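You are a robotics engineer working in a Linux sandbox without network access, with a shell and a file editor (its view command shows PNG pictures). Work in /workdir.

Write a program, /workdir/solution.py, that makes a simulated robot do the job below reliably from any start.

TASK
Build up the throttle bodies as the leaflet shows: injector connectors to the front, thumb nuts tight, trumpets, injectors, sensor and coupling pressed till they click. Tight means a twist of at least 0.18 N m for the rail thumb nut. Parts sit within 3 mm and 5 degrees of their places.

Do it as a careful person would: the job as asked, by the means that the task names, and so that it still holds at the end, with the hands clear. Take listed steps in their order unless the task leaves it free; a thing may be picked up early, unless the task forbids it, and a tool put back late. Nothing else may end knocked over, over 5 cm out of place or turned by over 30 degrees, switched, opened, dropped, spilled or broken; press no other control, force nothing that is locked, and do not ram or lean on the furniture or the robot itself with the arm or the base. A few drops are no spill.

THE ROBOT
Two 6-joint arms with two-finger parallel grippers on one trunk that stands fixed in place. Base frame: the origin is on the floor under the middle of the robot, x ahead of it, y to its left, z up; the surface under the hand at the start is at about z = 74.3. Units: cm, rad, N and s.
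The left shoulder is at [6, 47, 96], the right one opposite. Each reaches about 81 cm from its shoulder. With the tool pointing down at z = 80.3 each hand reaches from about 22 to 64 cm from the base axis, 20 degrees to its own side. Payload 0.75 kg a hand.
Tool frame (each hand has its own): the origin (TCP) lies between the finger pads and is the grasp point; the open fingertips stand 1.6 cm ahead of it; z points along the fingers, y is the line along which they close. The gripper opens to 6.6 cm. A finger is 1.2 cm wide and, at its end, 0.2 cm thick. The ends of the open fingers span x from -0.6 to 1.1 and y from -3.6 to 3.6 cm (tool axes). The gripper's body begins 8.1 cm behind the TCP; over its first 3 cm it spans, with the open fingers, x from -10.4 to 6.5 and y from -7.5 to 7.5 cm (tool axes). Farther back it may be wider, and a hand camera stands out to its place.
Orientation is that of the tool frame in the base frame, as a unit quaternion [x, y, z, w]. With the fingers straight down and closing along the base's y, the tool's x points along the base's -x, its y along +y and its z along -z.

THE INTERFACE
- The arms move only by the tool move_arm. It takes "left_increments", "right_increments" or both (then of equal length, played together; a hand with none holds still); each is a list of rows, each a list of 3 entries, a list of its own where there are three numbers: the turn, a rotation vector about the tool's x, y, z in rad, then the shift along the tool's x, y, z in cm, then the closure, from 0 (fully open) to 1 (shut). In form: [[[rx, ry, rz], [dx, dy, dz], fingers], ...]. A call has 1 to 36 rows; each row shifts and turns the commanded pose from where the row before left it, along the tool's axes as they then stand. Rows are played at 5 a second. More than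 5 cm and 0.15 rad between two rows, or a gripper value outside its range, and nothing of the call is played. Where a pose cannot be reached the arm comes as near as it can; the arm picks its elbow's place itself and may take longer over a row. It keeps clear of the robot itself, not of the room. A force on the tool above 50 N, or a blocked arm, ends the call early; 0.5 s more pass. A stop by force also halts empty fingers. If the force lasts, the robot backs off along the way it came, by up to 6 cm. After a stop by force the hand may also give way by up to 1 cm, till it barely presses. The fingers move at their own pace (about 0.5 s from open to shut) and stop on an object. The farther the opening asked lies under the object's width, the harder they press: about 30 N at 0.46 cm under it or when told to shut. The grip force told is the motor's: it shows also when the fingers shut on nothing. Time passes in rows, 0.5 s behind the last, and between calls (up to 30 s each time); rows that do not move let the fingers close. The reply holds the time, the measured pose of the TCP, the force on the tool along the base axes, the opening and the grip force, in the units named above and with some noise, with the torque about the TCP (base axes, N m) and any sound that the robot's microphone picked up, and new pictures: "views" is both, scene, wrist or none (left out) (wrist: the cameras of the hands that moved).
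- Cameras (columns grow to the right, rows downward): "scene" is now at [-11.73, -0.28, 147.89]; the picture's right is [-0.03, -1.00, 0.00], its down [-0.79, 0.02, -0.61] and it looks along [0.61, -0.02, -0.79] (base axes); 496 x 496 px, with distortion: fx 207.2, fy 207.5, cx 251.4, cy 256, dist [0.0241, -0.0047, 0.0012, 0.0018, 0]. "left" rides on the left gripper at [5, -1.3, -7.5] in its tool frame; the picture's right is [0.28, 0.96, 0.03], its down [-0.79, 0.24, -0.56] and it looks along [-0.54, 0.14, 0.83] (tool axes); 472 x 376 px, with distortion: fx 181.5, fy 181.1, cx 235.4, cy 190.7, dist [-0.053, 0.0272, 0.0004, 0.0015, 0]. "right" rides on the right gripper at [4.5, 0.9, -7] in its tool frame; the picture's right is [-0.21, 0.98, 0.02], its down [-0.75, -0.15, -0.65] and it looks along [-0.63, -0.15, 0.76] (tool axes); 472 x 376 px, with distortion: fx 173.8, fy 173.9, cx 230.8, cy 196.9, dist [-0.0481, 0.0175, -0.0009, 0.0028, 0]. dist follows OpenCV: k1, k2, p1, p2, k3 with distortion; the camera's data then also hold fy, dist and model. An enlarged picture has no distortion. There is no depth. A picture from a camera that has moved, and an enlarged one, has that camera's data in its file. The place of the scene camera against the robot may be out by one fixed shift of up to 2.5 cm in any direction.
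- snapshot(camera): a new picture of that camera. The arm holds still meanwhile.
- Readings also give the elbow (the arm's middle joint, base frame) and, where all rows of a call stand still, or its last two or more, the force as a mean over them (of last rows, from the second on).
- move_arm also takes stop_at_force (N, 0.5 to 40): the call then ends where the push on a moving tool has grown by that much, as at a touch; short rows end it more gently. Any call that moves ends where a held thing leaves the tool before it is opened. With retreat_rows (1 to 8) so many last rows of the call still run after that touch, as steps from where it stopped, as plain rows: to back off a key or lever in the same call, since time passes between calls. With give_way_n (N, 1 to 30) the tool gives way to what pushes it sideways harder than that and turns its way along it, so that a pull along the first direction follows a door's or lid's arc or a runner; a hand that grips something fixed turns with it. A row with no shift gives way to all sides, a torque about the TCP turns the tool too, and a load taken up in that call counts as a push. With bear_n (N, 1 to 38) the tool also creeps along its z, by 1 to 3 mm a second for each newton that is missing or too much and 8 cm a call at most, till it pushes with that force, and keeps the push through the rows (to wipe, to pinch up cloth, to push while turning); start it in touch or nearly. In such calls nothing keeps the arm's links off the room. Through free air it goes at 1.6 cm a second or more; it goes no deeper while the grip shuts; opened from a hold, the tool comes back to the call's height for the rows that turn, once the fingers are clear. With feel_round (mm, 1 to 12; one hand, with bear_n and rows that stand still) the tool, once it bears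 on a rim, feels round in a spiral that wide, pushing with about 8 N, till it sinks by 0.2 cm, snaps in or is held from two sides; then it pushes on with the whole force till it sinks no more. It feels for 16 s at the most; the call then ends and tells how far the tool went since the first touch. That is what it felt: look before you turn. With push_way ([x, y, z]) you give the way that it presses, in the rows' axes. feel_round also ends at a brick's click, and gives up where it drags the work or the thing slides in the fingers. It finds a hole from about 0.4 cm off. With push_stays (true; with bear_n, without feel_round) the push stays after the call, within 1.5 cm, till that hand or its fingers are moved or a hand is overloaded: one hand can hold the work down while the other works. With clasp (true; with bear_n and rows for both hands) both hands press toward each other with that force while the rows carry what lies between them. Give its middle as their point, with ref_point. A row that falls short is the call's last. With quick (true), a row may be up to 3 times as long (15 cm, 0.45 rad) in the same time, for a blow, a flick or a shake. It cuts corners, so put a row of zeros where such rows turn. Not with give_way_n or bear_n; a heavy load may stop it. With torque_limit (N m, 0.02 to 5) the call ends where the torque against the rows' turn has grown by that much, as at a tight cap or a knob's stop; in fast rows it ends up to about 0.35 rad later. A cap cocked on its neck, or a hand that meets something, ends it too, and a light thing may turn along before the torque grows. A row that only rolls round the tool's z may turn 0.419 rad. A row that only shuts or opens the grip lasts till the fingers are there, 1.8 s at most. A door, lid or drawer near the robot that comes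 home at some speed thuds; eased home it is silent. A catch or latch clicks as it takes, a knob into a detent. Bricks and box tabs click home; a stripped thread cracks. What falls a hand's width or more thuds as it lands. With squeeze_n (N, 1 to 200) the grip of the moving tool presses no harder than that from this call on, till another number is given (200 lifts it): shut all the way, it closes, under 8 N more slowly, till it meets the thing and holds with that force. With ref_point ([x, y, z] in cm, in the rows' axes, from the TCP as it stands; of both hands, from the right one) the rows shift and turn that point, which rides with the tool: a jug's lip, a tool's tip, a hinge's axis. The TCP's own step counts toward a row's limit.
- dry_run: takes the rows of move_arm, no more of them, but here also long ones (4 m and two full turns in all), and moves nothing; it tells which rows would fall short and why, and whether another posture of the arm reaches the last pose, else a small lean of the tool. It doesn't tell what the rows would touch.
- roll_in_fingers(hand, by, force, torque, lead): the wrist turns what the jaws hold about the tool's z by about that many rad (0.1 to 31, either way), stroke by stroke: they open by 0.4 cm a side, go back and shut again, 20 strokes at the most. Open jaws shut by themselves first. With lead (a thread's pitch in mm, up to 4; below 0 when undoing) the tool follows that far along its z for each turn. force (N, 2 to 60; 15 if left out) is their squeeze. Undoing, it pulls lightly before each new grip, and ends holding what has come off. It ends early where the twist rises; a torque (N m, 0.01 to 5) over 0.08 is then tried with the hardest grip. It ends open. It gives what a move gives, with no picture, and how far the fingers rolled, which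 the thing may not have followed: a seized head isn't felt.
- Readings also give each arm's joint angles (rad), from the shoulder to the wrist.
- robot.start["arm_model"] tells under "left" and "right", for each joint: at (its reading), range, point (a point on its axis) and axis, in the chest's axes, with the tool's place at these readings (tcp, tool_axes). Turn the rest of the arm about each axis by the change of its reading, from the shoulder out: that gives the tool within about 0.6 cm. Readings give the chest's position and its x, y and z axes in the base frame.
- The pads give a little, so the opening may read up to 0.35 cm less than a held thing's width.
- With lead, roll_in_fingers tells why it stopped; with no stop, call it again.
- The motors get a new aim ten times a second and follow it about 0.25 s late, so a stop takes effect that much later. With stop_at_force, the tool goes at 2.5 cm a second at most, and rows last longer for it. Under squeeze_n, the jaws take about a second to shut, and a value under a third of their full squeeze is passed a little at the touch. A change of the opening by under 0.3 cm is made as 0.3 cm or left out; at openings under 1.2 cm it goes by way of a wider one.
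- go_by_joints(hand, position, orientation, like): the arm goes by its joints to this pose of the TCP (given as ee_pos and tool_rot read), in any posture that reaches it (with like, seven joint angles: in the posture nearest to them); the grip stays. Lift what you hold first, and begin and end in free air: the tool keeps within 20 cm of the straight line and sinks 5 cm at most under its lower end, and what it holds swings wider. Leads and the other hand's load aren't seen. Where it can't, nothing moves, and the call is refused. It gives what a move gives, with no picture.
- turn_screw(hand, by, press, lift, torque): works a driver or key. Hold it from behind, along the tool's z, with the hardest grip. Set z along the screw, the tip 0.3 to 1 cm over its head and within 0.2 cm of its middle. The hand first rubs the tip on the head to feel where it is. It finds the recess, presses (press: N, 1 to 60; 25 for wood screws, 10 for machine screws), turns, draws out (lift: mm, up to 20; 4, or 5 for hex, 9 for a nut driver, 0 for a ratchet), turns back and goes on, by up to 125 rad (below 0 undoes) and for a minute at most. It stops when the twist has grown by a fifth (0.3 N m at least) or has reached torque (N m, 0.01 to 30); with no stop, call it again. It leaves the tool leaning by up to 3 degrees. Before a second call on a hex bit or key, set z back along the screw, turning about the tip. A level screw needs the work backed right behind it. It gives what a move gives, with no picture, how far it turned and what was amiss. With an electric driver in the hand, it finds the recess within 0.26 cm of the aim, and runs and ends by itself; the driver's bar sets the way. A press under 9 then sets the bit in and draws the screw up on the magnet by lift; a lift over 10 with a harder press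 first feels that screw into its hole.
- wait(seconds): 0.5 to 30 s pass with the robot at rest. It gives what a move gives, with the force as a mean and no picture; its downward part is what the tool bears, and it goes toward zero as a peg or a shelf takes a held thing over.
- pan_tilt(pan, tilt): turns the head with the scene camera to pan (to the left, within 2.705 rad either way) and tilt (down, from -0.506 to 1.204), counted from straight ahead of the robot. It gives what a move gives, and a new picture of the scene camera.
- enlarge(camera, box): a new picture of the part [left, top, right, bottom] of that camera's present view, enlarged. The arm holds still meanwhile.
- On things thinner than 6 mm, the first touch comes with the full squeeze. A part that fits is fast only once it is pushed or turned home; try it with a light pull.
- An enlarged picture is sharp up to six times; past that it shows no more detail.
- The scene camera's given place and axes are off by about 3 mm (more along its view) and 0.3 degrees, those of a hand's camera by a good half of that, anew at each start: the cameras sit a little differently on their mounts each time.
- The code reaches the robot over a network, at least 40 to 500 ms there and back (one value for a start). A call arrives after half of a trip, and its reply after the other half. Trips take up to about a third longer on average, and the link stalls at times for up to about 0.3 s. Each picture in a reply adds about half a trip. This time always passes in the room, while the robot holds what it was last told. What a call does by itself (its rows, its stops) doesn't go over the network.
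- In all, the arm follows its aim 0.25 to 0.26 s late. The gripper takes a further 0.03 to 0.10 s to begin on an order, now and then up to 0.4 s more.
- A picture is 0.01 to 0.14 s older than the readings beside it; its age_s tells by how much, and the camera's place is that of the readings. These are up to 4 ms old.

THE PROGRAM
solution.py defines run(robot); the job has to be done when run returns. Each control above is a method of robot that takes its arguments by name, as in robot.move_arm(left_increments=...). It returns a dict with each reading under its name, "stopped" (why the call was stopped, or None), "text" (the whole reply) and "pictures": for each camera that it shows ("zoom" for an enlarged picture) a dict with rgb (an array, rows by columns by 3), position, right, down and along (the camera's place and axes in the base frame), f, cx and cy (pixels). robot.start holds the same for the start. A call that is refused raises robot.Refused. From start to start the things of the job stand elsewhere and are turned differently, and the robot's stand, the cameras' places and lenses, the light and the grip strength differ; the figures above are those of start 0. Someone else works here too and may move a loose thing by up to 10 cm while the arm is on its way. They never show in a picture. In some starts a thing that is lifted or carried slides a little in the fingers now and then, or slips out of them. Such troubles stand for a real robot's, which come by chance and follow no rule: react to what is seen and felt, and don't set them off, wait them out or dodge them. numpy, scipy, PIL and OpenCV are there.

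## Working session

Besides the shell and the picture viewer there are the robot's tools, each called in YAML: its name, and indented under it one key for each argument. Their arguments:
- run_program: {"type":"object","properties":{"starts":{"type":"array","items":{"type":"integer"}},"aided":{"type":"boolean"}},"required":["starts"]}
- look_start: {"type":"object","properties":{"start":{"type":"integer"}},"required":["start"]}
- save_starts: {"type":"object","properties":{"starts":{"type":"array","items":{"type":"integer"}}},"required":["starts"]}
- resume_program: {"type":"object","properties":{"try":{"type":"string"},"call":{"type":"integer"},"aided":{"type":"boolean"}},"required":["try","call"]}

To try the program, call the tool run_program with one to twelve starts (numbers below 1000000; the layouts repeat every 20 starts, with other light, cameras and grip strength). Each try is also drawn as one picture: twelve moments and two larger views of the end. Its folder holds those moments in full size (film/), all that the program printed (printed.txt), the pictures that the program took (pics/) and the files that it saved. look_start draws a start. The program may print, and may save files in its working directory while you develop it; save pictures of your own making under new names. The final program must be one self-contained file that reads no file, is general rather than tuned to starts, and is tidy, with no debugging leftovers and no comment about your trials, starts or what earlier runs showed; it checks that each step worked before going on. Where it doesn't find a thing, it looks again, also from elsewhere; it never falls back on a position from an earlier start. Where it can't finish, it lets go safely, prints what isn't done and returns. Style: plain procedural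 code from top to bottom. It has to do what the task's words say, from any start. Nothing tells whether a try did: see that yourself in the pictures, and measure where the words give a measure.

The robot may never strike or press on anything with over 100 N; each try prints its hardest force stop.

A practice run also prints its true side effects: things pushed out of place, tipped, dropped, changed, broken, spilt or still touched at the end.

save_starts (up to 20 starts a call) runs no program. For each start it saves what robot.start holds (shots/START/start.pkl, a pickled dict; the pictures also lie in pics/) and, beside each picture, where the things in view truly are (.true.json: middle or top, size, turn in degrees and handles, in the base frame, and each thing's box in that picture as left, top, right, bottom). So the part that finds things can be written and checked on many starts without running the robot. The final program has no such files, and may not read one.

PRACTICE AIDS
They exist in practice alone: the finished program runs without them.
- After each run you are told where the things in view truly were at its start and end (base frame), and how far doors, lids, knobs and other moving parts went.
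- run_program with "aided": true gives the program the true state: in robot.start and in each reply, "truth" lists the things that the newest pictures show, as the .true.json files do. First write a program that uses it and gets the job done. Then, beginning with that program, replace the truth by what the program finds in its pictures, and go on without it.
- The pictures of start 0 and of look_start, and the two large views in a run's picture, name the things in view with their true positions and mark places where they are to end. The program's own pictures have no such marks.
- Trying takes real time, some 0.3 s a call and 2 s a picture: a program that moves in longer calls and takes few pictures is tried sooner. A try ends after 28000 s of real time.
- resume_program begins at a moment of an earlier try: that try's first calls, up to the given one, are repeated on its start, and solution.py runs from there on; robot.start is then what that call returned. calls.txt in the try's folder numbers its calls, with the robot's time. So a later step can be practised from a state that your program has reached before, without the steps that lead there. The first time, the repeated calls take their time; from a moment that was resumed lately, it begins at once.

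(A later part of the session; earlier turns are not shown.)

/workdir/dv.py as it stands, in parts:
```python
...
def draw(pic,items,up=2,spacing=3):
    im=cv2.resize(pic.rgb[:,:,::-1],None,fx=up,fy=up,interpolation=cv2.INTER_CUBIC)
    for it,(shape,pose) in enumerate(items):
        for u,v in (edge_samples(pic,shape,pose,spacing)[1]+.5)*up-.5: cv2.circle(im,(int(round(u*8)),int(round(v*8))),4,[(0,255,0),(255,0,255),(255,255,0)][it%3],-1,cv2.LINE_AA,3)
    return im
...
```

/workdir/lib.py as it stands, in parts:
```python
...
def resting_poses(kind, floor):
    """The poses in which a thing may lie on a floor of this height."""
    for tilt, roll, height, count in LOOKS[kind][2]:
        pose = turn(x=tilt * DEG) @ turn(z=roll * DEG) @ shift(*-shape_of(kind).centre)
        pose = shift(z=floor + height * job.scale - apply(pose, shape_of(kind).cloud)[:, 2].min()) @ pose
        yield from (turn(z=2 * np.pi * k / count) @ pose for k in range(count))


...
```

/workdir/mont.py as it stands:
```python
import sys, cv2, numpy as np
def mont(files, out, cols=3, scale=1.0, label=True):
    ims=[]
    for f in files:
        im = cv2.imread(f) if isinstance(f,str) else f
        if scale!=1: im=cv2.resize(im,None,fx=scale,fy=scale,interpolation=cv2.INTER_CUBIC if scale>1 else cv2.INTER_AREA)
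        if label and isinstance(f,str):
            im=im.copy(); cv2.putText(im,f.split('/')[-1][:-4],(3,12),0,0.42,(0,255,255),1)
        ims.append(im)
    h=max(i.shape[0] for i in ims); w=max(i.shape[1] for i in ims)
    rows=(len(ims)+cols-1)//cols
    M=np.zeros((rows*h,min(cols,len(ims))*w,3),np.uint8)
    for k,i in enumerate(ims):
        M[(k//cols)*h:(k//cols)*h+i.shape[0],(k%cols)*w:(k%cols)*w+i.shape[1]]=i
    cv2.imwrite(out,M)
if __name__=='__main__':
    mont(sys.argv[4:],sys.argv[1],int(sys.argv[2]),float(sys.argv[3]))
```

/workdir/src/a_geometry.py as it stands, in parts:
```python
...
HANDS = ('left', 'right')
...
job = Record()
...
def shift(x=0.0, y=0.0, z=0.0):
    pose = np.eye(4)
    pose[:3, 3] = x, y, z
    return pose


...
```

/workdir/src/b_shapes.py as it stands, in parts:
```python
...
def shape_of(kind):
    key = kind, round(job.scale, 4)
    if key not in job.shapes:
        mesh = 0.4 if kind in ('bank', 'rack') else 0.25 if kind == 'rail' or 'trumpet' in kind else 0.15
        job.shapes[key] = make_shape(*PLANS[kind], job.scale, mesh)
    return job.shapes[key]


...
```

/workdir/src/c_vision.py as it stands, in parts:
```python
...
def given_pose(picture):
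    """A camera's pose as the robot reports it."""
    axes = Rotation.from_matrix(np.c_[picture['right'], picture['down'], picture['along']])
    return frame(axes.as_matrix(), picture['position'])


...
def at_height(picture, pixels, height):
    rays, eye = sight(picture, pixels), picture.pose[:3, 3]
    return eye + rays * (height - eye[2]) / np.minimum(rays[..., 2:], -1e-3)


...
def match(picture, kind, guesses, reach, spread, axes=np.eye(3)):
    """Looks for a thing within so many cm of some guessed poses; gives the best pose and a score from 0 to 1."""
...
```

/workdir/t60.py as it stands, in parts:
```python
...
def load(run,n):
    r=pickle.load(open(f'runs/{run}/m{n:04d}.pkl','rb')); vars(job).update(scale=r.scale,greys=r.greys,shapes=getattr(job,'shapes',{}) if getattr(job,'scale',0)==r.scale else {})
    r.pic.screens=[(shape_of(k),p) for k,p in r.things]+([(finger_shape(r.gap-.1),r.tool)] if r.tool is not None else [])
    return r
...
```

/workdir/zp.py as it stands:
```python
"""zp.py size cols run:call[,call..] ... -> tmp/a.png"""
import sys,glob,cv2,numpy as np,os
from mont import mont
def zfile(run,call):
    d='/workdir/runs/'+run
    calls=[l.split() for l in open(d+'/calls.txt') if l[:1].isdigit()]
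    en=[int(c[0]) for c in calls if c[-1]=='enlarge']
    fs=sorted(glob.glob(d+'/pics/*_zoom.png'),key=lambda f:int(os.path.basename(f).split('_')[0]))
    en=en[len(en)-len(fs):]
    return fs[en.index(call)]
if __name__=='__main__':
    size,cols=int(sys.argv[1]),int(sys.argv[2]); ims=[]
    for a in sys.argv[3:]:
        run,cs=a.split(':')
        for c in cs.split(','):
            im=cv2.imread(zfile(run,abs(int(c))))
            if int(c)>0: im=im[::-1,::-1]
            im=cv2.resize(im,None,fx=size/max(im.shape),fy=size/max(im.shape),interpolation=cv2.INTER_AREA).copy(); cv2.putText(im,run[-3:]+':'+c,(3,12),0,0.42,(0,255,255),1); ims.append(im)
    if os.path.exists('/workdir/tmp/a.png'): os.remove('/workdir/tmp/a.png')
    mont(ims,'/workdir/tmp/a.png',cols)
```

View /workdir/runs/059_start307/film.png

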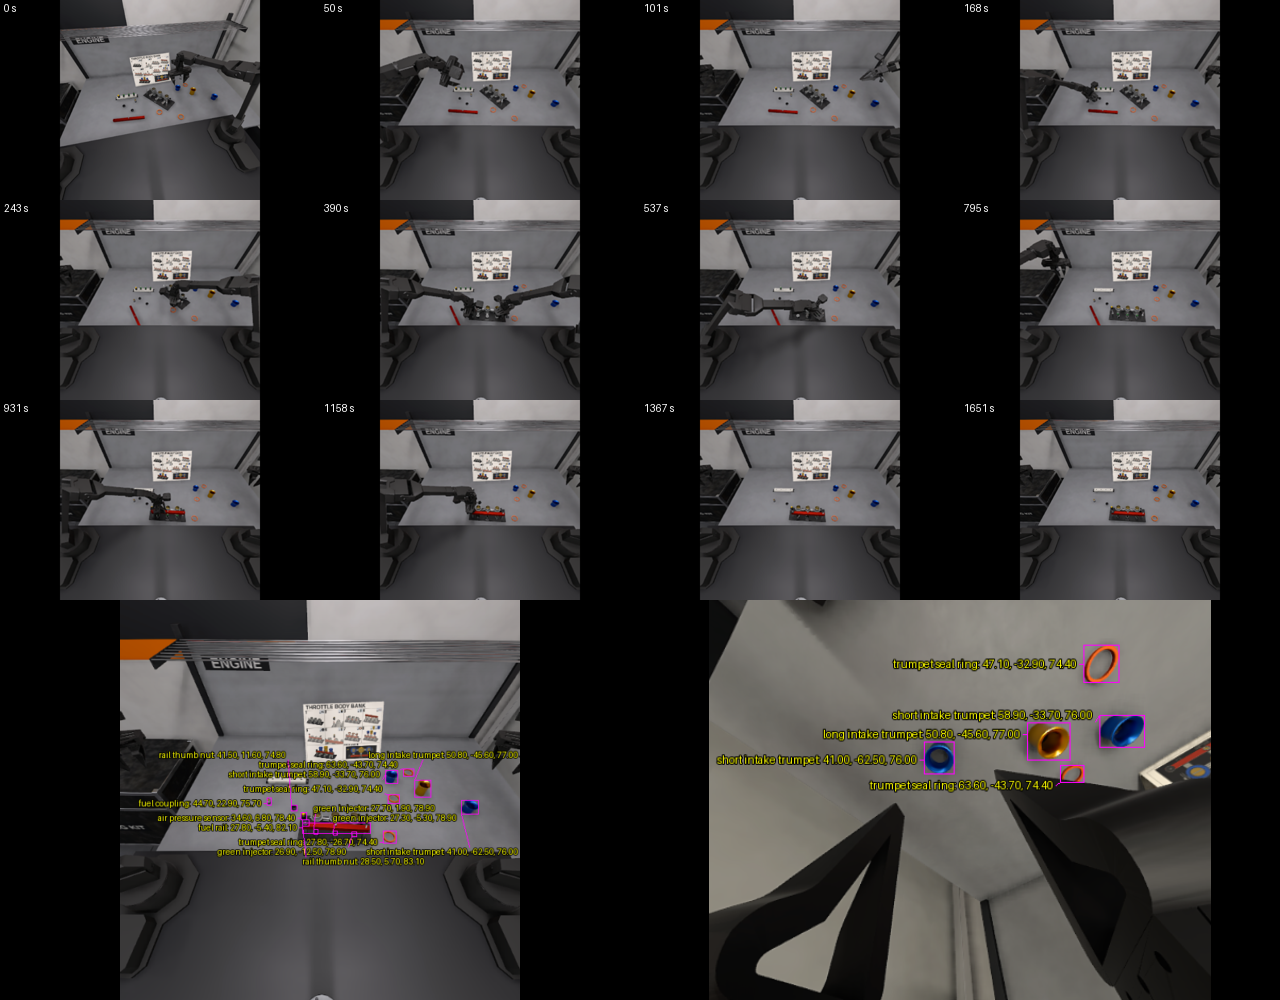

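View /workdir/runs/059_start300/film.png

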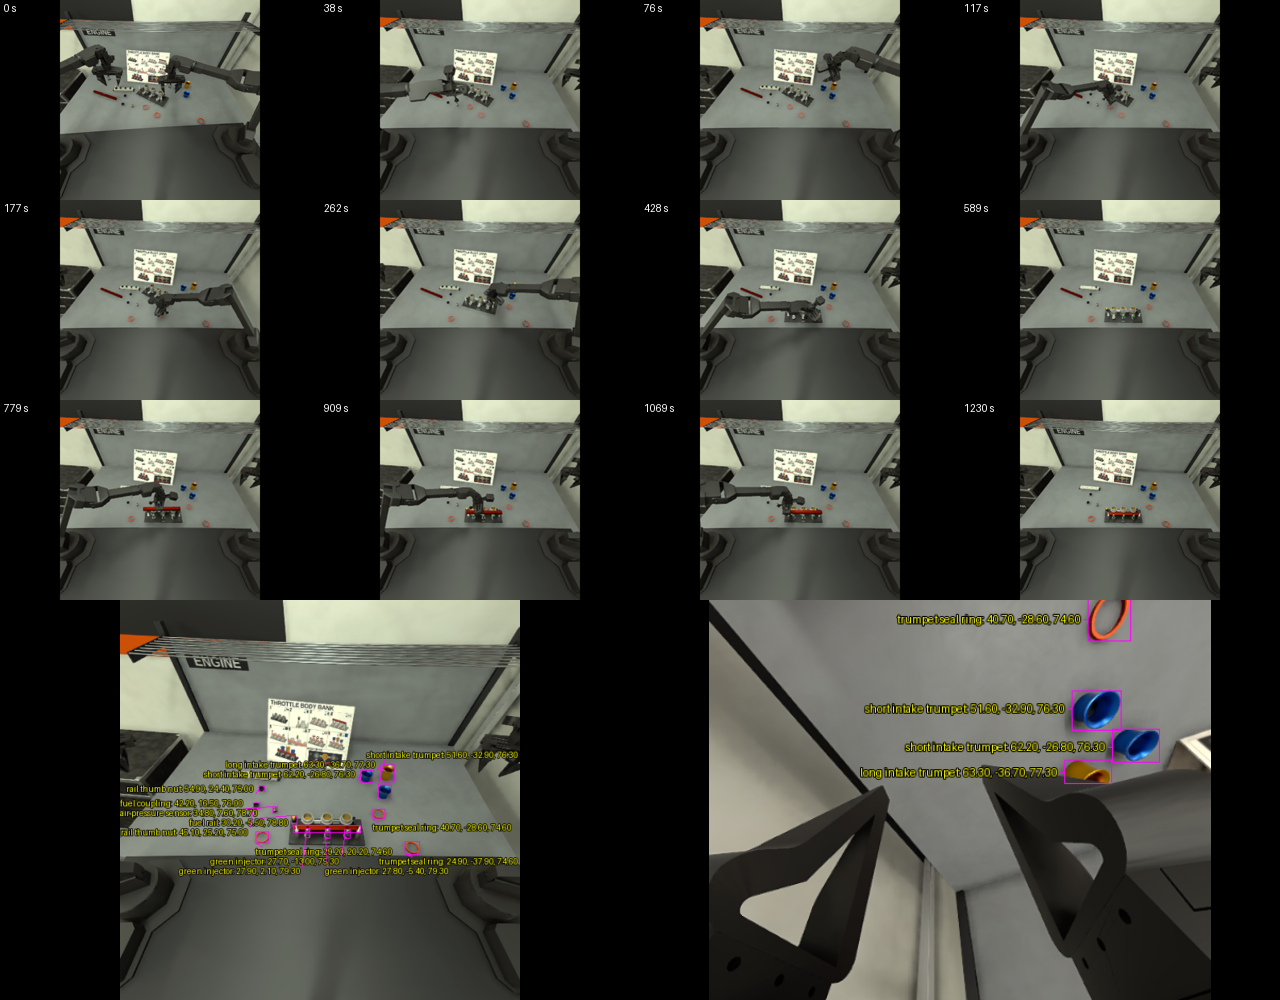

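```bash
cd /workdir && python3 zp.py 420 3 059_start307:808,793,-803,-804,-805,-806; grep -n enlarge runs/059_start300/calls.txt | awk '$2>600' | awk '{printf "%s(%d) ", $1, $2}' | sed 's/[0-9]*://g' | cut -c1-3000
```

```text
369(605) 371(613) 372(613) 380(622) 388(648) 389(649) 398(660) 400(661) 402(663) 410(674) 411(674) 414(686) 415(686) 416(686) 418(693) 425(703) 435(721) 437(728) 438(729) 439(729) 441(736) 449(753) 450(753) 451(753) 453(759) 461(770) 464(779) 465(779) 466(780) 467(780) 469(781) 470(782) 471(782) 472(782) 480(791) 481(791) 482(791) 484(793) 485(793) 486(794) 487(794) 496(804) 497(804) 498(804) 500(806) 501(806) 502(806) 503(807) 512(816) 513(817) 514(817) 516(819) 517(819) 518(819) 519(819) 531(833) 532(833) 533(833) 535(835) 536(835) 537(835) 538(836) 547(845) 548(845) 549(846) 551(847) 552(848) 553(848) 554(848) 563(858) 564(858) 565(859) 567(860) 568(861) 569(861) 570(861) 578(870) 579(870) 580(870) 582(872) 583(872) 584(872) 585(873) 594(883) 595(883) 596(883) 598(885) 599(885) 600(885) 601(886) 603(887) 604(887) 605(887) 606(887) 615(897) 616(898) 617(898) 619(900) 620(900) 621(900) 622(900) 631(910) 632(910) 633(911) 635(913) 636(913) 637(913) 638(913) 649(926) 650(926) 651(926) 653(928) 654(928) 655(928) 656(929) 665(938) 666(938) 667(939) 669(940) 675(955) 676(955) 677(955) 680(965) 681(965) 682(965) 683(965) 685(967) 686(967) 687(967) 688(967) 699(980) 700(980) 701(980) 703(982) 704(982) 705(982) 706(983) 714(991) 715(991) 716(992) 718(993) 719(994) 720(994) 721(994) 731(1005) 732(1005) 733(1006) 735(1007) 736(1008) 737(1008) 738(1008) 748(1019) 749(1019) 750(1020) 751(1020) 759(1044) 760(1045) 765(1066) 800(1124) 835(1169) 836(1170) 844(1185) 845(1185) 846(1186) 847(1186) 848(1189) 849(1193) 850(1195) 851(1198) 852(1202) 853(1203) 854(1204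) 857(1207) 858(1207) 859(1207) 862(1211) 863(1211) 864(1211) 867(1214) 868(1214) 869(1214) 872(1217) 873(1217) 874(1217) 877(1220) 878(1220) 879(1221) 882(1224) 883(1224) 884(1224) 887(1227) 888(1227) 889(1227) 
```

View /workdir/tmp/a.png

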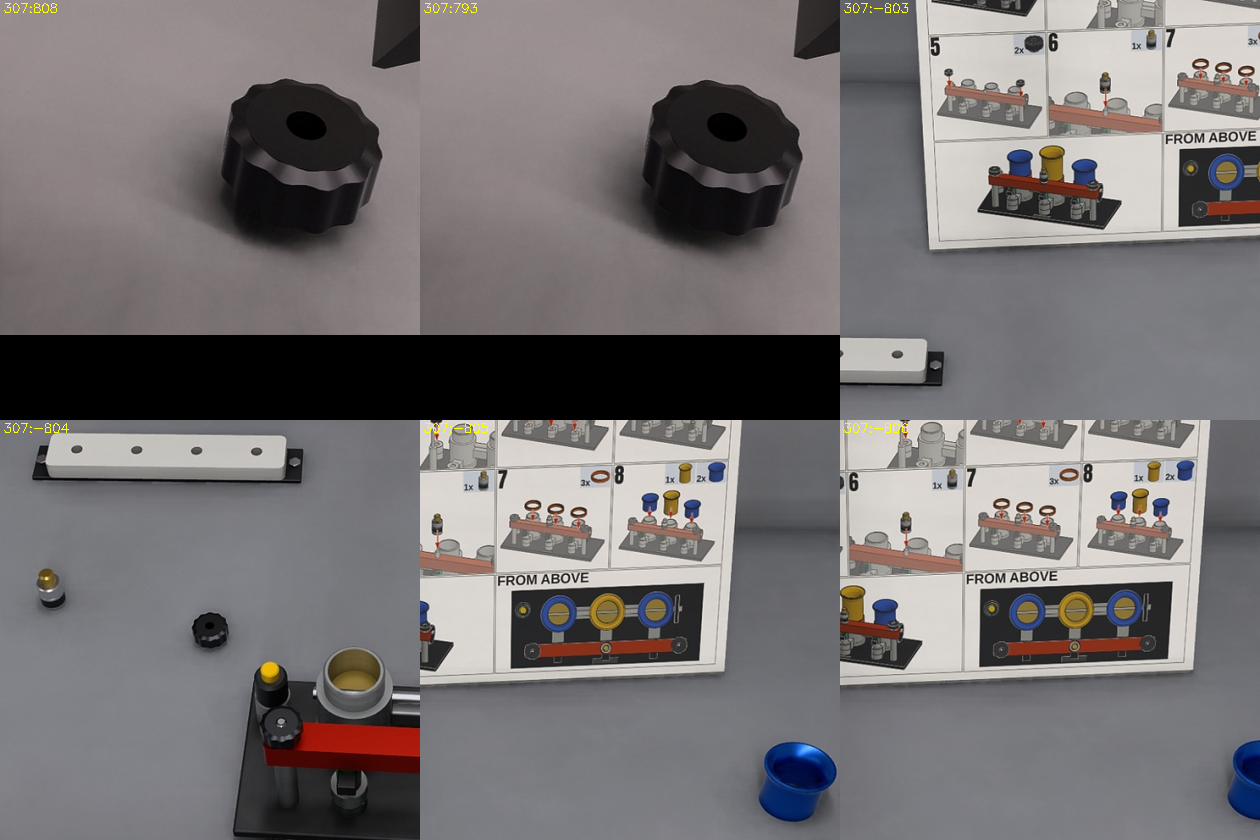

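```bash
cd /workdir && python3 zp.py 420 3 059_start300:400,402,411,418,439,441,451,453,461,464,465,-466
```

```text
(no output)
```

View /workdir/tmp/a.png

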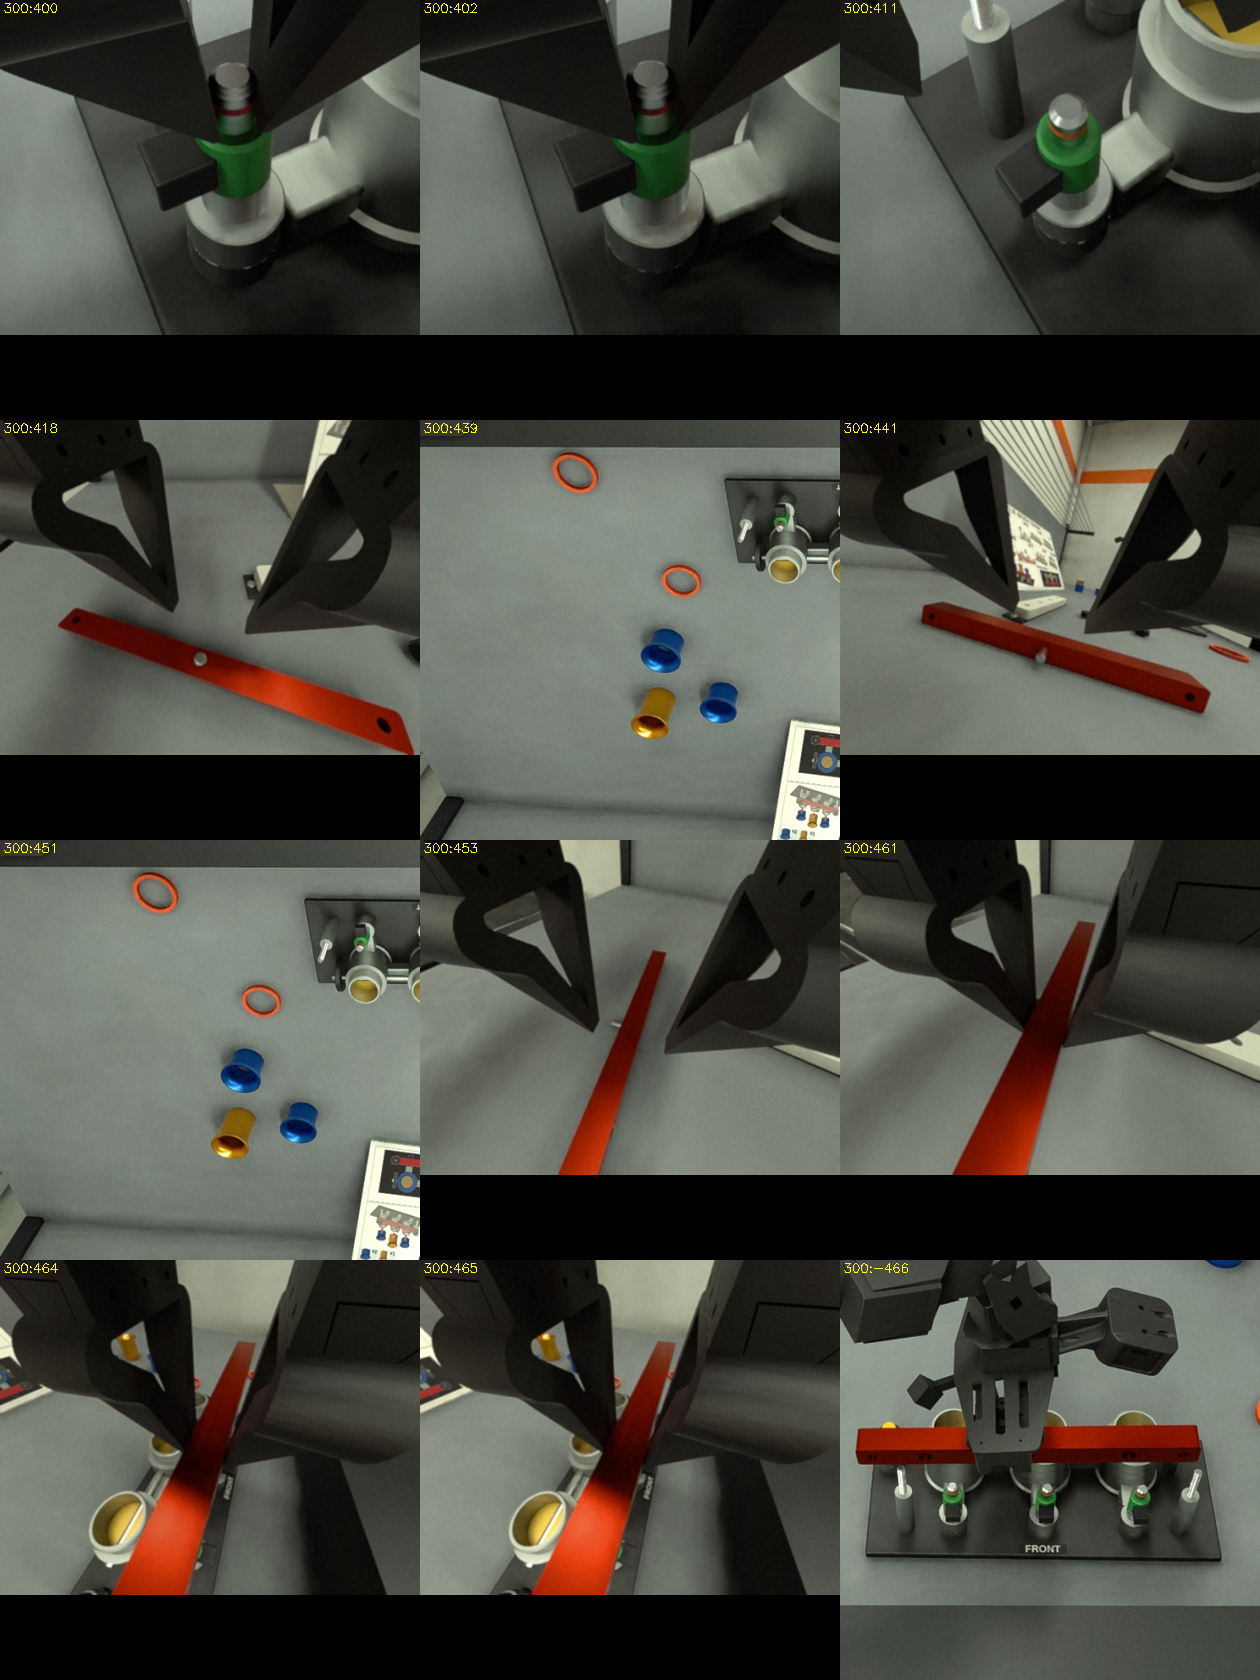

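```bash
cd /workdir && cat t60.py dv.py; cat runs/059_start307/pics/869_zoom.json | cut -c1-600; for r in runs/054_* runs/049_*; do grep -h "match" $r/trace.txt | grep -E "nut" | head -3; done | cut -c1-160 | head -10
```

```text
from dv import *
import sys
def load(run,n):
    r=pickle.load(open(f'runs/{run}/m{n:04d}.pkl','rb')); vars(job).update(scale=r.scale,greys=r.greys,shapes=getattr(job,'shapes',{}) if getattr(job,'scale',0)==r.scale else {})
    r.pic.screens=[(shape_of(k),p) for k,p in r.things]+([(finger_shape(r.gap-.1),r.tool)] if r.tool is not None else [])
    return r
if __name__=='__main__':
    r=load('048_start251',436); ims=[]
    for g in r.guesses[:3]:
        p,q=lib.match(r.pic,'rail',[g],*r.args[0]); print(step_of(p@inverse(g),g[:3,3])*[1,1,1,57,57,57],q)
        ims.append(draw(r.pic,[(shape_of('rail'),p),(shape_of('rail'),g)],1,7)[::-1,::-1])
    cv2.imwrite('tmp/a.png',np.hstack(ims))
"""dev helpers: logging robot wrapper, drawing, truth"""
import os; os.environ['OMP_NUM_THREADS']='1'
import lib, pickle, time, re, copy
from lib import *
from mont import mont
cv2.setNumThreads(1)
np.set_printoptions(suppress=True,precision=2,linewidth=200)
NAMES={'throttle body bank':'bank','air pressure sensor':'sensor','green injector':'injector','fuel rail':'rail','rail thumb nut':'nut','fuel coupling':'coupling','trumpet seal ring':'ring','short intake trumpet':'short trumpet','long intake trumpet':'long trumpet'}
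def start_no(): return int(re.search(r'start(\d+)',os.getcwd()).group(1))
def draw(pic,items,up=2,spacing=3):
    im=cv2.resize(pic.rgb[:,:,::-1],None,fx=up,fy=up,interpolation=cv2.INTER_CUBIC)
    for it,(shape,pose) in enumerate(items):
        for u,v in (edge_samples(pic,shape,pose,spacing)[1]+.5)*up-.5: cv2.circle(im,(int(round(u*8)),int(round(v*8))),4,[(0,255,0),(255,0,255),(255,255,0)][it%3],-1,cv2.LINE_AA,3)
    return im
def slim(p): return Record(**{**vars(p),'maps':{},'screens':[]})
def state(): return copy.deepcopy({k:v for k,v in vars(job).items() if k not in('robot','shapes')})
def restore(st,robot=None):
    vars(job).clear(); vars(job).update(copy.deepcopy(st),shapes={},robot=robot)
def true_pose_of(t,scale):
    k=NAMES[t['name']]; c=np.array(t['centre'],float); old=job.scale; job.scale=scale; sh=shape_of(k); job.scale=old
    return shift(*c)@turn(z=t.get('yaw',0)*DEG)@shift(*-sh.centre)
LOG=dict(pics=[],states={},n=0,ims=[])
class Spy:
    def __init__(s,r,n0=0): s.r=r; s.start=r.start; s.Refused=r.Refused; LOG['n']=n0; s.truth=None
    def __getattr__(s,k):
        def f(**kw):
            LOG['n']+=1; r=getattr(s.r,k)(**kw)
            if r.get('truth'): s.truth=r['truth']
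            ex={a:b for a,b in r.items() if a not in KEYS and not re.match('(left|right)_|.*allow|.*times; it',a)}
            if ex or r.get('stopped'): note('EVENT',k,ex,r.get('stopped') or '')
            return r
        return f
KEYS={'stopped','text','t','pictures','truth','chest position','chest axes','head pan, tilt'}
def callers(n=3):
    import traceback
    return [f.name for f in traceback.extract_stack() if f.filename.endswith('lib.py') and f.name not in('command','follow','persist','build','<genexpr>','<listcomp>','<lambda>')][-n:]
def note(*a):
    TRACE.write(f"{LOG['n']} "+' '.join(map(str,a))+'\n'); TRACE.flush()
def spy_track():
    t0=lib.match
    def t(pic,kind,guesses,*a,**k):
        p,q=t0(pic,kind,guesses,*a,**k); sh=shape_of(kind); c=apply(guesses[0],sh.centre); who=(callers(1) or ['-'])[0]
        if who=='still_there' and q>SURE or who=='identify' and q<SURE-.05: return p,q
        if who=='identify': note('SEE',who,kind,apply(p,sh.centre).round(1),'up',p[2,2].round(1),'q',np.round(q,2)); return p,q
        note('SEE',who,pic.camera[0],kind,step_of(p@inverse(guesses[0]),c)*[1,1,1,57.3,57.3,57.3],'q',np.round(q,2))
        if who=='inspect': P=inverse(job.bank.pose)@p; note('SITS',kind,P[:3,3],np.degrees(P[:2,2]).round(1),np.degrees(bearing(P[:,0])).round(1))
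        rec=Record(n=LOG['n'],pic=slim(pic),kind=kind,guesses=guesses,pose=p,gap=finger_gap(pic.camera) if pic.camera in HANDS else 0,tool=tool_pose(pic.camera) if pic.camera in HANDS else None,things=[(x.kind,x.pose) for x in job.things if any(x.pose is b for a_,b in pic.screens)],args=(a,k),scale=job.scale,greys=job.greys,who=who,q=q)
        pickle.dump(rec,open(f"m{LOG['n']:04d}.pkl",'wb'))
        im=draw(pic,[(sh,p)],1,7); cv2.imwrite(f"v{LOG['n']:04d}.jpg",im if pic.camera=='scene' else im[::-1,::-1]); return p,q
    lib.match=t
def mark(name): LOG['states'][name]=(LOG['n'],state()); note('MARK',name); dump()
def dump(): pickle.dump(LOG,open('log.pkl','wb'))
def status(h,ref=None,tag=''):
    a=job.arms[h]; P=tool_pose(h)@inverse(a.grasp)
    print(tag,LOG['n'],step_of(P@inverse(ref),ref[:3,3])*[1,1,1,57.3,57.3,57.3],'F',np.round(job.reply.get(h+'_mean force',job.reply[h+'_contact_force'])),'gap',finger_gap(h),((a.aim-read_joints(h))*1000).round())
def from_truth(o):
    b=o['bank']; G=job.bank.pose@inverse(true_pose_of(b,job.scale)); job.bank.seat=np.eye(4); job.things=[job.bank]
    for t in o['truth']:
        k=NAMES.get(t['name'])
        if k and k!='bank':
            P=true_pose_of(t,job.scale)
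            if t.get('tilt',0)>60: P=P@shift(z=1.7)@turn(y=np.pi/2)@shift(z=-1.7)
            job.things.append(Record(kind=k,pose=G@P,seat=None))
    R=[t.pose for t in job.things if t.kind in('sensor','injector')]
    job.things.append(Record(kind='rack',pose=frame(R[0][:3,:3],np.mean([r[:3,3] for r in R],0)-[0,0,.6]),seat=None))
def of(k): return [t for t in job.things if t.kind==k]
def spy_moves(names=('creep',),full=False):
    p0=lib.play
    def p(rows,**k):
        try: p0(rows,**k)
        finally:
            import traceback
            fn=callers()
            for h in rows:
                a=job.arms[h]; P=tool_pose(h)@inverse(a.grasp) if a.load else tool_pose(h)@shift(*FINGERTIP)
                if job.bank: P=inverse(job.bank.pose)@P
                LOG.setdefault('q',[]).append((LOG['n'],h,fn[-3:],a.aim.copy(),read_joints(h),np.r_[job.reply.get(h+'_mean force',job.reply[h+'_contact_force']),job.reply[h+'_torque']]))
                tilt=np.degrees(np.arcsin(np.clip(P[:2,2],-1,1)))
                TRACE.write(f"{LOG['n']} t{job.reply['t']:.0f} {'>'.join(fn[-3:])} {h[0]} {a.load.kind if a.load else '-'} p{P[:3,3]} tilt{tilt.round(1)} yaw{np.degrees(bearing(P[:,0])):.1f} F{np.round(job.reply.get(h+'_mean force',job.reply[h+'_contact_force'])).astype(int)} gap{finger_gap(h)} g{job.reply[h+'_gripper_force']} T{job.reply[h+'_torque'][2]} {job.reply.get('heard') or ''}\n"); TRACE.flush()
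    lib.play=p
    global TRACE; TRACE=open('trace.txt','w'); lib.print=lambda *a:note('PRINT',*a)
def resume(robot,run,name):
    n,st=pickle.load(open(f'/workdir/runs/{run}/log.pkl','rb'))['states'][name]; robot=Spy(robot,n); restore(st,robot); job.reply={**job.reply,**robot.start}; spy_track(); spy_moves(); return robot
def whole(robot,first=-2,last=99):
    t0=time.time()
    if first<-1:
        spy_track(); spy_moves(); robot=Spy(robot); lib.set_up(robot); lib.persist(lib.prepare,rounds=3); mark('-2')
    if first<0:
        if not lib.persist(lib.bring_bank): print('BANK FAILED'); last=-1
        mark('-1')
    for k,(kind,place) in enumerate(STEPS):
        if first<=k<=last:
            ok=lib.build(kind,place); mark(str(k))
            if not ok: print('FAILED',k,kind); break
    lib.persist(lib.stand_back,rounds=3)
    print('done',LOG['n'],'real',round(time.time()-t0),'cpu',round(time.process_time()))
{"position": [40.34, 22.23, 84.25], "right": [0.9154, 0.3604, -0.1793], "down": [0.31, -0.347, 0.8851], "along": [0.2567, -0.8658, -0.4293], "f": 946.3, "cx": 221.3, "cy": 529.1, "age_s": 0.046}
```

```bash
cd /workdir && cat > t91.py <<'EOF'
import glob,re,collections,numpy as np
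d=collections.defaultdict(list)
for f in glob.glob('runs/05[0-9]_*/trace.txt')+glob.glob('runs/049_*/trace.txt'):
    for l in open(f):
        m=re.match(r'(\d+) SEE (\w+) (\w) ([a-z ]+) \[.*\] q ([\d.]+)',l)
        if m: d[m[2],m[4]].append((float(m[5]),f.split('/')[1],int(m[1])))
for k in sorted(d):
    v=sorted(d[k]); q=np.array([x[0] for x in v])
    print(k,len(v),np.percentile(q,[0,2,10,50,90]).round(2),[(x[0],x[1][:3]+x[1][9:],x[2]) for x in v[:3]])
EOF
python3 t91.py | cut -c1-200
```

```text
('bank_in', 'bank') 819 [0.25 0.6  0.63 0.69 0.72] [(0.25, '049278', 526), (0.3, '049278', 516), (0.55, '049269', 918)]
('find_rack', 'rack') 44 [0.79 0.8  0.8  0.83 0.85] [(0.79, '049263', 83), (0.8, '049261', 84), (0.8, '054262', 86)]
('inspect', 'coupling') 4 [0.52 0.53 0.56 0.68 0.72] [(0.52, '054286', 955), (0.66, '049261', 822), (0.71, '049264', 743)]
('inspect', 'injector') 155 [0.71 0.72 0.74 0.78 0.82] [(0.71, '049261', 315), (0.72, '049261', 297), (0.72, '054277', 345)]
('inspect', 'long trumpet') 36 [0.66 0.69 0.71 0.76 0.82] [(0.66, '056277', 563), (0.7, '057273', 515), (0.71, '054262', 1112)]
('inspect', 'nut') 38 [0.18 0.44 0.54 0.68 0.73] [(0.18, '054280', 661), (0.53, '049274', 762), (0.53, '054285', 513)]
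('inspect', 'rail') 42 [0.59 0.61 0.62 0.76 0.86] [(0.59, '049271', 543), (0.61, '049271', 581), (0.61, '049271', 638)]
('inspect', 'sensor') 15 [0.7  0.74 0.83 0.84 0.86] [(0.7, '054286', 274), (0.83, '049265', 247), (0.83, '049265', 382)]
('inspect', 'short trumpet') 102 [0.39 0.63 0.66 0.72 0.83] [(0.39, '056277', 429), (0.57, '056277', 472), (0.63, '056277', 364)]
('see_bank', 'bank') 1265 [0.35 0.45 0.52 0.62 0.7 ] [(0.35, '054276', 1034), (0.36, '049264', 862), (0.37, '049275', 809)]
('see_load', 'coupling') 126 [0.27 0.39 0.58 0.71 0.76] [(0.27, '054286', 896), (0.27, '054286', 900), (0.39, '054286', 897)]
('see_load', 'injector') 452 [0.42 0.65 0.69 0.75 0.8 ] [(0.42, '049266', 416), (0.5, '049266', 415), (0.56, '054285', 305)]
('see_load', 'long trumpet') 126 [0.64 0.64 0.68 0.78 0.82] [(0.64, '054273', 1224), (0.64, '057285', 387), (0.64, '058273', 435)]
('see_load', 'nut') 183 [0.48 0.54 0.59 0.69 0.76] [(0.48, '054285', 506), (0.52, '049264', 546), (0.53, '054286', 670)]
('see_load', 'rail') 194 [0.12 0.43 0.66 0.78 0.87] [(0.12, '049260', 448), (0.2, '049261', 488), (0.23, '049261', 525)]
('see_load', 'sensor') 99 [0.64 0.73 0.79 0.87 0.89] [(0.64, '054285', 203), (0.69, '054285', 189), (0.73, '049266', 198)]
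('see_load', 'short trumpet') 240 [0.   0.42 0.65 0.76 0.84] [(0.0, '054272', 829), (0.0, '054272', 830), (0.13, '054276', 934)]
('see_loose', 'coupling') 48 [0.   0.68 0.76 0.83 0.88] [(0.0, '054277', 80), (0.72, '056277', 658), (0.75, '056286', 91)]
('see_loose', 'injector') 83 [0.63 0.66 0.69 0.78 0.82] [(0.63, '054285', 282), (0.65, '049266', 296), (0.67, '049266', 240)]
('see_loose', 'long trumpet') 48 [0.16 0.66 0.72 0.85 0.89] [(0.16, '057277', 198), (0.69, '057276', 429), (0.72, '049261', 1018)]
('see_loose', 'nut') 49 [0.   0.   0.18 0.73 0.78] [(0.0, '049275', 479), (0.0, '054280', 880), (0.02, '054268', 574)]
('see_loose', 'rail') 106 [0.67 0.7  0.74 0.84 0.9 ] [(0.67, '054280', 486), (0.68, '054262', 555), (0.7, '049260', 406)]
('see_loose', 'ring') 189 [0.16 0.18 0.65 0.89 0.97] [(0.16, '058276', 505), (0.17, '058276', 398), (0.17, '058276', 479)]
('see_loose', 'sensor') 24 [0.6  0.6  0.61 0.76 0.86] [(0.6, '054286', 193), (0.61, '049264', 183), (0.61, '054285', 177)]
('see_loose', 'short trumpet') 86 [0.   0.42 0.75 0.88 0.92] [(0.0, '056277', 626), (0.1, '058277', 340), (0.56, '049269', 794)]
('see_rail', 'bank') 101 [0.54 0.55 0.57 0.6  0.64] [(0.54, '049274', 617), (0.55, '049269', 437), (0.55, '049271', 867)]
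('shed_rail', 'rail') 24 [0.09 0.11 0.17 0.55 0.89] [(0.09, '049261', 506), (0.13, '049261', 543), (0.17, '049261', 543)]
('still_there', 'coupling') 4 [0.33 0.33 0.35 0.42 0.43] [(0.33, '054267', 107), (0.41, '057273', 116), (0.43, '054273', 115)]
('still_there', 'injector') 1 [0.23 0.23 0.23 0.23 0.23] [(0.23, '049266', 405)]
('still_there', 'long trumpet') 1 [0.22 0.22 0.22 0.22 0.22] [(0.22, '058291', 275)]
('still_there', 'nut') 6 [0.45 0.45 0.46 0.48 0.5 ] [(0.45, '054280', 1044), (0.46, '054280', 834), (0.48, '054280', 996)]
('still_there', 'rail') 2 [0. 0. 0. 0. 0.] [(0.0, '049261', 511), (0.0, '049261', 547)]
('still_there', 'ring') 7 [0.   0.   0.   0.   0.27] [(0.0, '058291', 296), (0.0, '058291', 316), (0.0, '058291', 337)]
('still_there', 'short trumpet') 3 [0. 0. 0. 0. 0.] [(0.0, '054276', 960), (0.0, '054285', 729), (0.0, '056277', 651)]
```

```bash
cd /workdir && grep -h "SEE see_loose . nut" runs/05[0-9]_*/trace.txt runs/049_*/trace.txt | awk '{print $NF}' | sort -n | head -14 | tr '\n' ' '; cat > t92.py <<'EOF'
from dv import *
import json
from zp import zfile
def raw(run,call,camera):
    f=zfile(run,call); j=json.load(open(f[:-3]+'json')); rgb=cv2.imread(f)[:,:,::-1].copy()
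    g=given_pose(j)
    return Record(camera=camera,rgb=rgb,f=j['f'],middle=np.array([j['cx'],j['cy']]),given=g,pose=g,maps={},screens=[])
def setup(run,scale):
    import glob
    vars(job).update(scale=scale,shapes={},greys={})
    for h in HANDS:
        f=sorted(glob.glob(f'runs/{run}/pics/*_{h}.png'))[0]; job.greys[h]=np.median(cv2.imread(f)[:250,:,::-1],(0,1))
    f=sorted(glob.glob(f'runs/{run}/pics/*_scene.png'))[1]; job.greys['scene']=np.median(cv2.imread(f)[200:300,120:380,::-1],(0,1))
if __name__=='__main__':
    setup('059_start307',0.96); print(job.greys)
    p=raw('059_start307',808,'left'); H,W=p.rgb.shape[:2]
    c=at_height(p,np.array([W*(1-302/420),H*(1-158/335)]),74.8); job.table=74.1; ims=[]
    for k,pose in enumerate(list(resting_poses('nut',job.table))[:3]):
        gs=[shift(*c[:2])@pose] if k<2 else [shift(*c[:2])@q for q in list(resting_poses('nut',job.table))[2:]]
        P,q=match(p,'nut',gs,1.5,[0.8,0.8,0.3,0.01,0.01,0.15]); print(P[2,2],q,P[:3,3])
        ims.append(draw(p,[(shape_of('nut'),P)],1,4)[::-1,::-1])
    cv2.imwrite('tmp/a.png',np.hstack(ims))
EOF
rm tmp/a.png; python3 t92.py
```

```text
0.0 0.0 0.02 0.13 0.15 0.19 0.21 0.49 0.53 0.55 0.56 0.62 0.64 0.64 {'left': array([47., 46., 47.]), 'right': array([129., 127., 121.]), 'scene': array([126., 125., 131.])}
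0.9999221824311837 0.3811224340197481 [41.23 11.74 73.72]
-0.9999815673856386 0.29706211086382645 [41.22 11.54 75.37]
-0.0024227868391674392 0.2955668906608084 [41.95 12.74 74.79]
```

View /workdir/tmp/a.png

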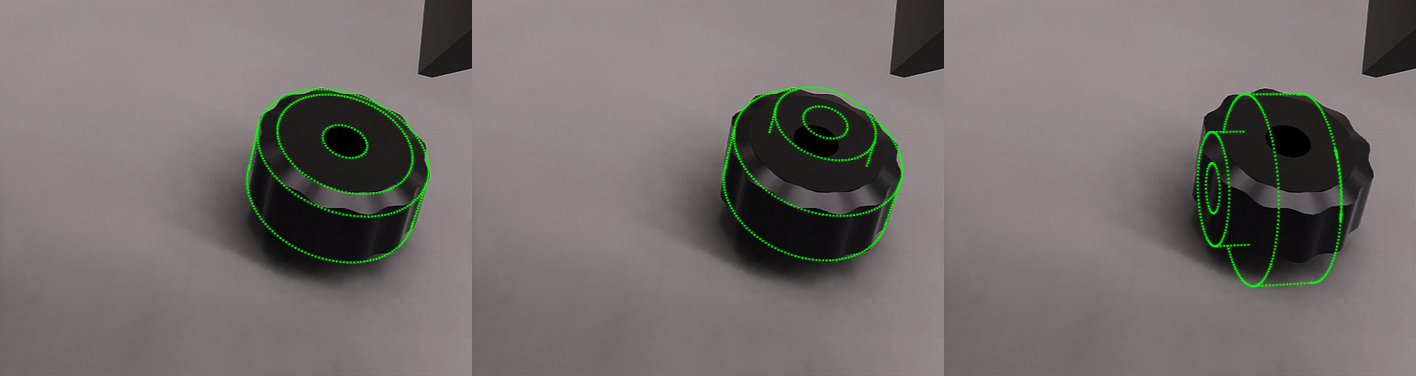

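```bash
cd /workdir && cat > t93.py <<'EOF'
from dv import *
import glob,json
for d in sorted(glob.glob('runs/059_*')+glob.glob('runs/054_*')+glob.glob('runs/049_*')):
    fs=sorted(glob.glob(d+'/pics/*_zoom.png'),key=lambda f:int(os.path.basename(f).split('_')[0]))[:50]
    out=d[5:]
    v={'left':[],'right':[]}; side='left'; last=None
    for f in fs:
        im=cv2.imread(f)[:,:,::-1]
        if im.shape[0]!=376: 
            if v['left']: break
            continue
        j=json.load(open(f[:-3]+'json'))
        if j['f']>0 and np.median(im[300:])<999: v['left'].append((j['f'],np.median(im[:250],(0,1))))
    for h in HANDS:
        f=sorted(glob.glob(f'{d}/pics/*_{h}.png'))[0]; out+=' '+str(np.median(cv2.imread(f)[:250,:,::-1],(0,1)).astype(int))
    print(out,[int(x[1][1]) for x in v['left']])
EOF
python3 t93.py | cut -c1-170; python3 mont.py tmp/a.png 2 1 runs/059_start307/pics/000_left.png runs/059_start307/pics/000_right.png
```

```text
049_start260 [153 140 144] [157 146 149] [128, 158, 119, 145, 132, 138, 124, 141, 153, 143, 132, 142, 154, 158, 136, 136, 118, 131, 148, 137, 144, 134, 146]
049_start261 [160 144 141] [137 131 128] [119, 133, 105, 134, 114, 136, 115, 159, 118, 146, 139, 136, 150, 125, 119, 144, 146, 154, 165, 137, 141, 142]
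049_start263 [118 123 124] [101 102 102] [112, 113, 103, 119, 106, 112, 108, 117, 101, 120, 115, 106, 110, 99, 103, 97, 110, 111, 117, 112, 112, 117]
049_start264 [92 91 94] [130 121 131] [128, 111, 119, 116, 116, 114, 117, 121, 107, 125, 130, 115, 116, 86, 110, 118, 110, 110, 116, 114, 113, 114]
049_start265 [139 132 137] [168 153 147] [144, 153, 131, 140, 132, 141, 159, 142, 150, 142, 154, 161, 152, 140, 170, 136, 154, 156, 153, 152, 164, 167]
049_start266 [78 73 71] [168 167 167] [178, 177, 173, 180, 164, 168, 175, 173, 165, 167, 173, 174, 185, 162, 160, 159, 183, 161, 181, 215]
049_start269 [137 138 143] [105 102 101] [118, 117, 110, 118, 110, 107, 116, 121, 116, 120, 132, 95, 108, 69, 94, 86, 114, 100, 110, 108, 100, 111]
049_start271 [116 111 104] [133 127 123] [112, 118, 104, 113, 104, 116, 130, 130, 114, 122, 130, 119, 117, 105, 110, 106, 118, 119, 108, 120, 116, 130]
049_start274 [128 137 129] [110 109 105] [125, 134, 108, 115, 118, 121, 107, 135, 120, 127, 126, 99, 113, 84, 95, 88, 101, 97, 97, 95, 96, 105]
049_start275 [142 145 148] [ 95 104 111] [124, 143, 111, 122, 106, 125, 134, 117, 119, 133, 149, 124, 117, 84, 114, 102, 122, 126, 117, 105, 103, 117]
049_start278 [137 135 124] [120 108  97] [123, 109, 124, 104, 110, 114, 106, 122, 118, 122, 121, 95, 103, 73, 95, 96, 103, 107, 108, 99, 107, 111]
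049_start279 [152 150 149] [179 176 180] [171, 161, 147, 166, 159, 155, 164, 162, 166, 171, 165, 187, 173, 157, 186, 168, 187, 183, 192, 183, 188]
054_start262 [143 126 118] [146 146 131] [120, 128, 110, 120, 113, 118, 117, 118, 131, 119, 130, 131, 138, 140, 120, 122, 108, 130, 126, 140, 139, 126, 131]
054_start267 [170 161 161] [152 153 164] [150, 154, 143, 165, 168, 154, 167, 172, 155, 169, 175, 168, 146, 137, 152, 139, 146, 160, 147, 155, 161]
054_start268 [173 170 161] [181 169 171] [175, 180, 166, 169, 164, 175, 178, 168, 148, 165, 179, 163, 163, 136, 151, 141, 152, 166, 155, 151, 161, 158]
054_start270 [113 104 100] [105  99  93] [110, 107, 99, 104, 110, 109, 108, 112, 104, 110, 104, 101, 95, 88, 94, 78, 92, 99, 106, 100, 98, 105]
054_start272 [119 128 128] [109 113 107] [122, 137, 117, 120, 113, 124, 124, 118, 119, 128, 140, 113, 100, 88, 96, 91, 107, 105, 110, 105, 111, 100]
054_start273 [132 135 142] [155 157 153] [127, 144, 123, 143, 124, 128, 131, 130, 134, 138, 153, 141, 153, 110, 144, 131, 130, 153, 149, 141, 161]
054_start276 [143 154 150] [168 160 173] [143, 158, 131, 154, 125, 134, 144, 150, 137, 150, 139, 158, 159, 130, 128, 143, 144, 151, 171, 170, 164, 159]
054_start277 [173 162 164] [142 140 146] [140, 159, 99, 152, 135, 138, 141, 143, 136, 139, 150, 154, 155, 136, 130, 122, 126, 138, 152, 143, 158, 141]
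054_start280 [135 141 142] [124 126 126] [111, 126, 100, 132, 108, 104, 126, 123, 126, 122, 138, 141, 128, 102, 121, 108, 117, 120, 107, 121, 134, 139]
054_start285 [81 85 87] [144 128 131] [149, 155, 114, 153, 143, 141, 155, 138, 147, 150, 165, 142, 147, 139, 137, 120, 133, 146, 150, 136, 156, 139]
054_start286 [82 79 82] [133 145 137] [111, 129, 107, 112, 110, 102, 110, 115, 108, 120, 128, 137, 131, 111, 115, 105, 129, 119, 133, 131]
054_start291 [86 82 82] [112 119 122] [125, 137, 117, 125, 105, 114, 128, 134, 112, 119, 147, 124, 128, 104, 105, 104, 121, 118, 126, 124, 126, 119]
059_start300 [137 137 135] [131 131 129] [109, 108, 98, 122, 119, 121, 132, 124, 113, 112, 125, 132, 129, 107, 124, 103, 133, 120, 130, 123, 129, 128]
059_start301 [118 121 116] [127 135 127] [129, 142, 112, 152, 124, 135, 130, 138, 124, 143, 137, 150, 165, 127, 134, 134, 158, 138, 161, 148, 160, 142]
059_start302 [112 108 111] [125 119 128] [114, 124, 99, 116, 122, 115, 120, 128, 117, 119, 120, 136, 125, 113, 127, 115, 123, 124, 141, 115, 129, 128]
059_start303 [147 150 164] [130 133 135] [138, 143, 136, 141, 123, 138, 127, 143, 138, 149, 130, 141, 140, 126, 125, 126, 139, 128, 151, 138, 145, 139]
059_start304 [69 69 76] [108 110 107] [113, 126, 111, 124, 114, 118, 118, 111, 118, 119, 121, 122, 112, 95, 108, 110, 117, 113, 119, 108, 118, 140]
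059_start305 [133 124 125] [159 146 146] [131, 134, 108, 128, 117, 121, 134, 140, 138, 135, 130, 154, 137, 132, 131, 127, 128, 131, 146, 136, 144, 151]
059_start306 [84 83 78] [154 162 167] [171, 189, 179, 167, 163, 165, 185, 180, 170, 182, 192, 164, 166, 166, 171, 156, 164, 177, 156, 176, 167]
059_start307 [47 46 47] [129 127 121] [113, 114, 104, 105, 117, 110, 113, 115, 112, 115, 124, 122, 123, 109, 128, 117, 116, 113, 129, 118, 136]
059_start308 [143 150 146] [119 111 116] [130, 139, 116, 131, 120, 124, 129, 154, 140, 119, 134, 111, 112, 106, 120, 96, 101, 116, 117, 124, 119, 120]
059_start309 [105 101  97] [132 129 134] [123, 142, 119, 121, 120, 125, 125, 131, 126, 133, 114, 121, 130, 90, 116, 101, 114, 120, 117, 115, 125, 128]
059_start310 [147 139 145] [140 140 132] [120, 131, 125, 142, 131, 133, 135, 136, 113, 139, 133, 144, 167, 121, 122, 139, 142, 144, 152, 151, 154, 152]
059_start311 [106 104  98] [131 119 116] [107, 121, 108, 124, 97, 104, 119, 118, 104, 110, 130, 124, 131, 112, 105, 114, 121, 123, 133, 125, 136, 125]
```

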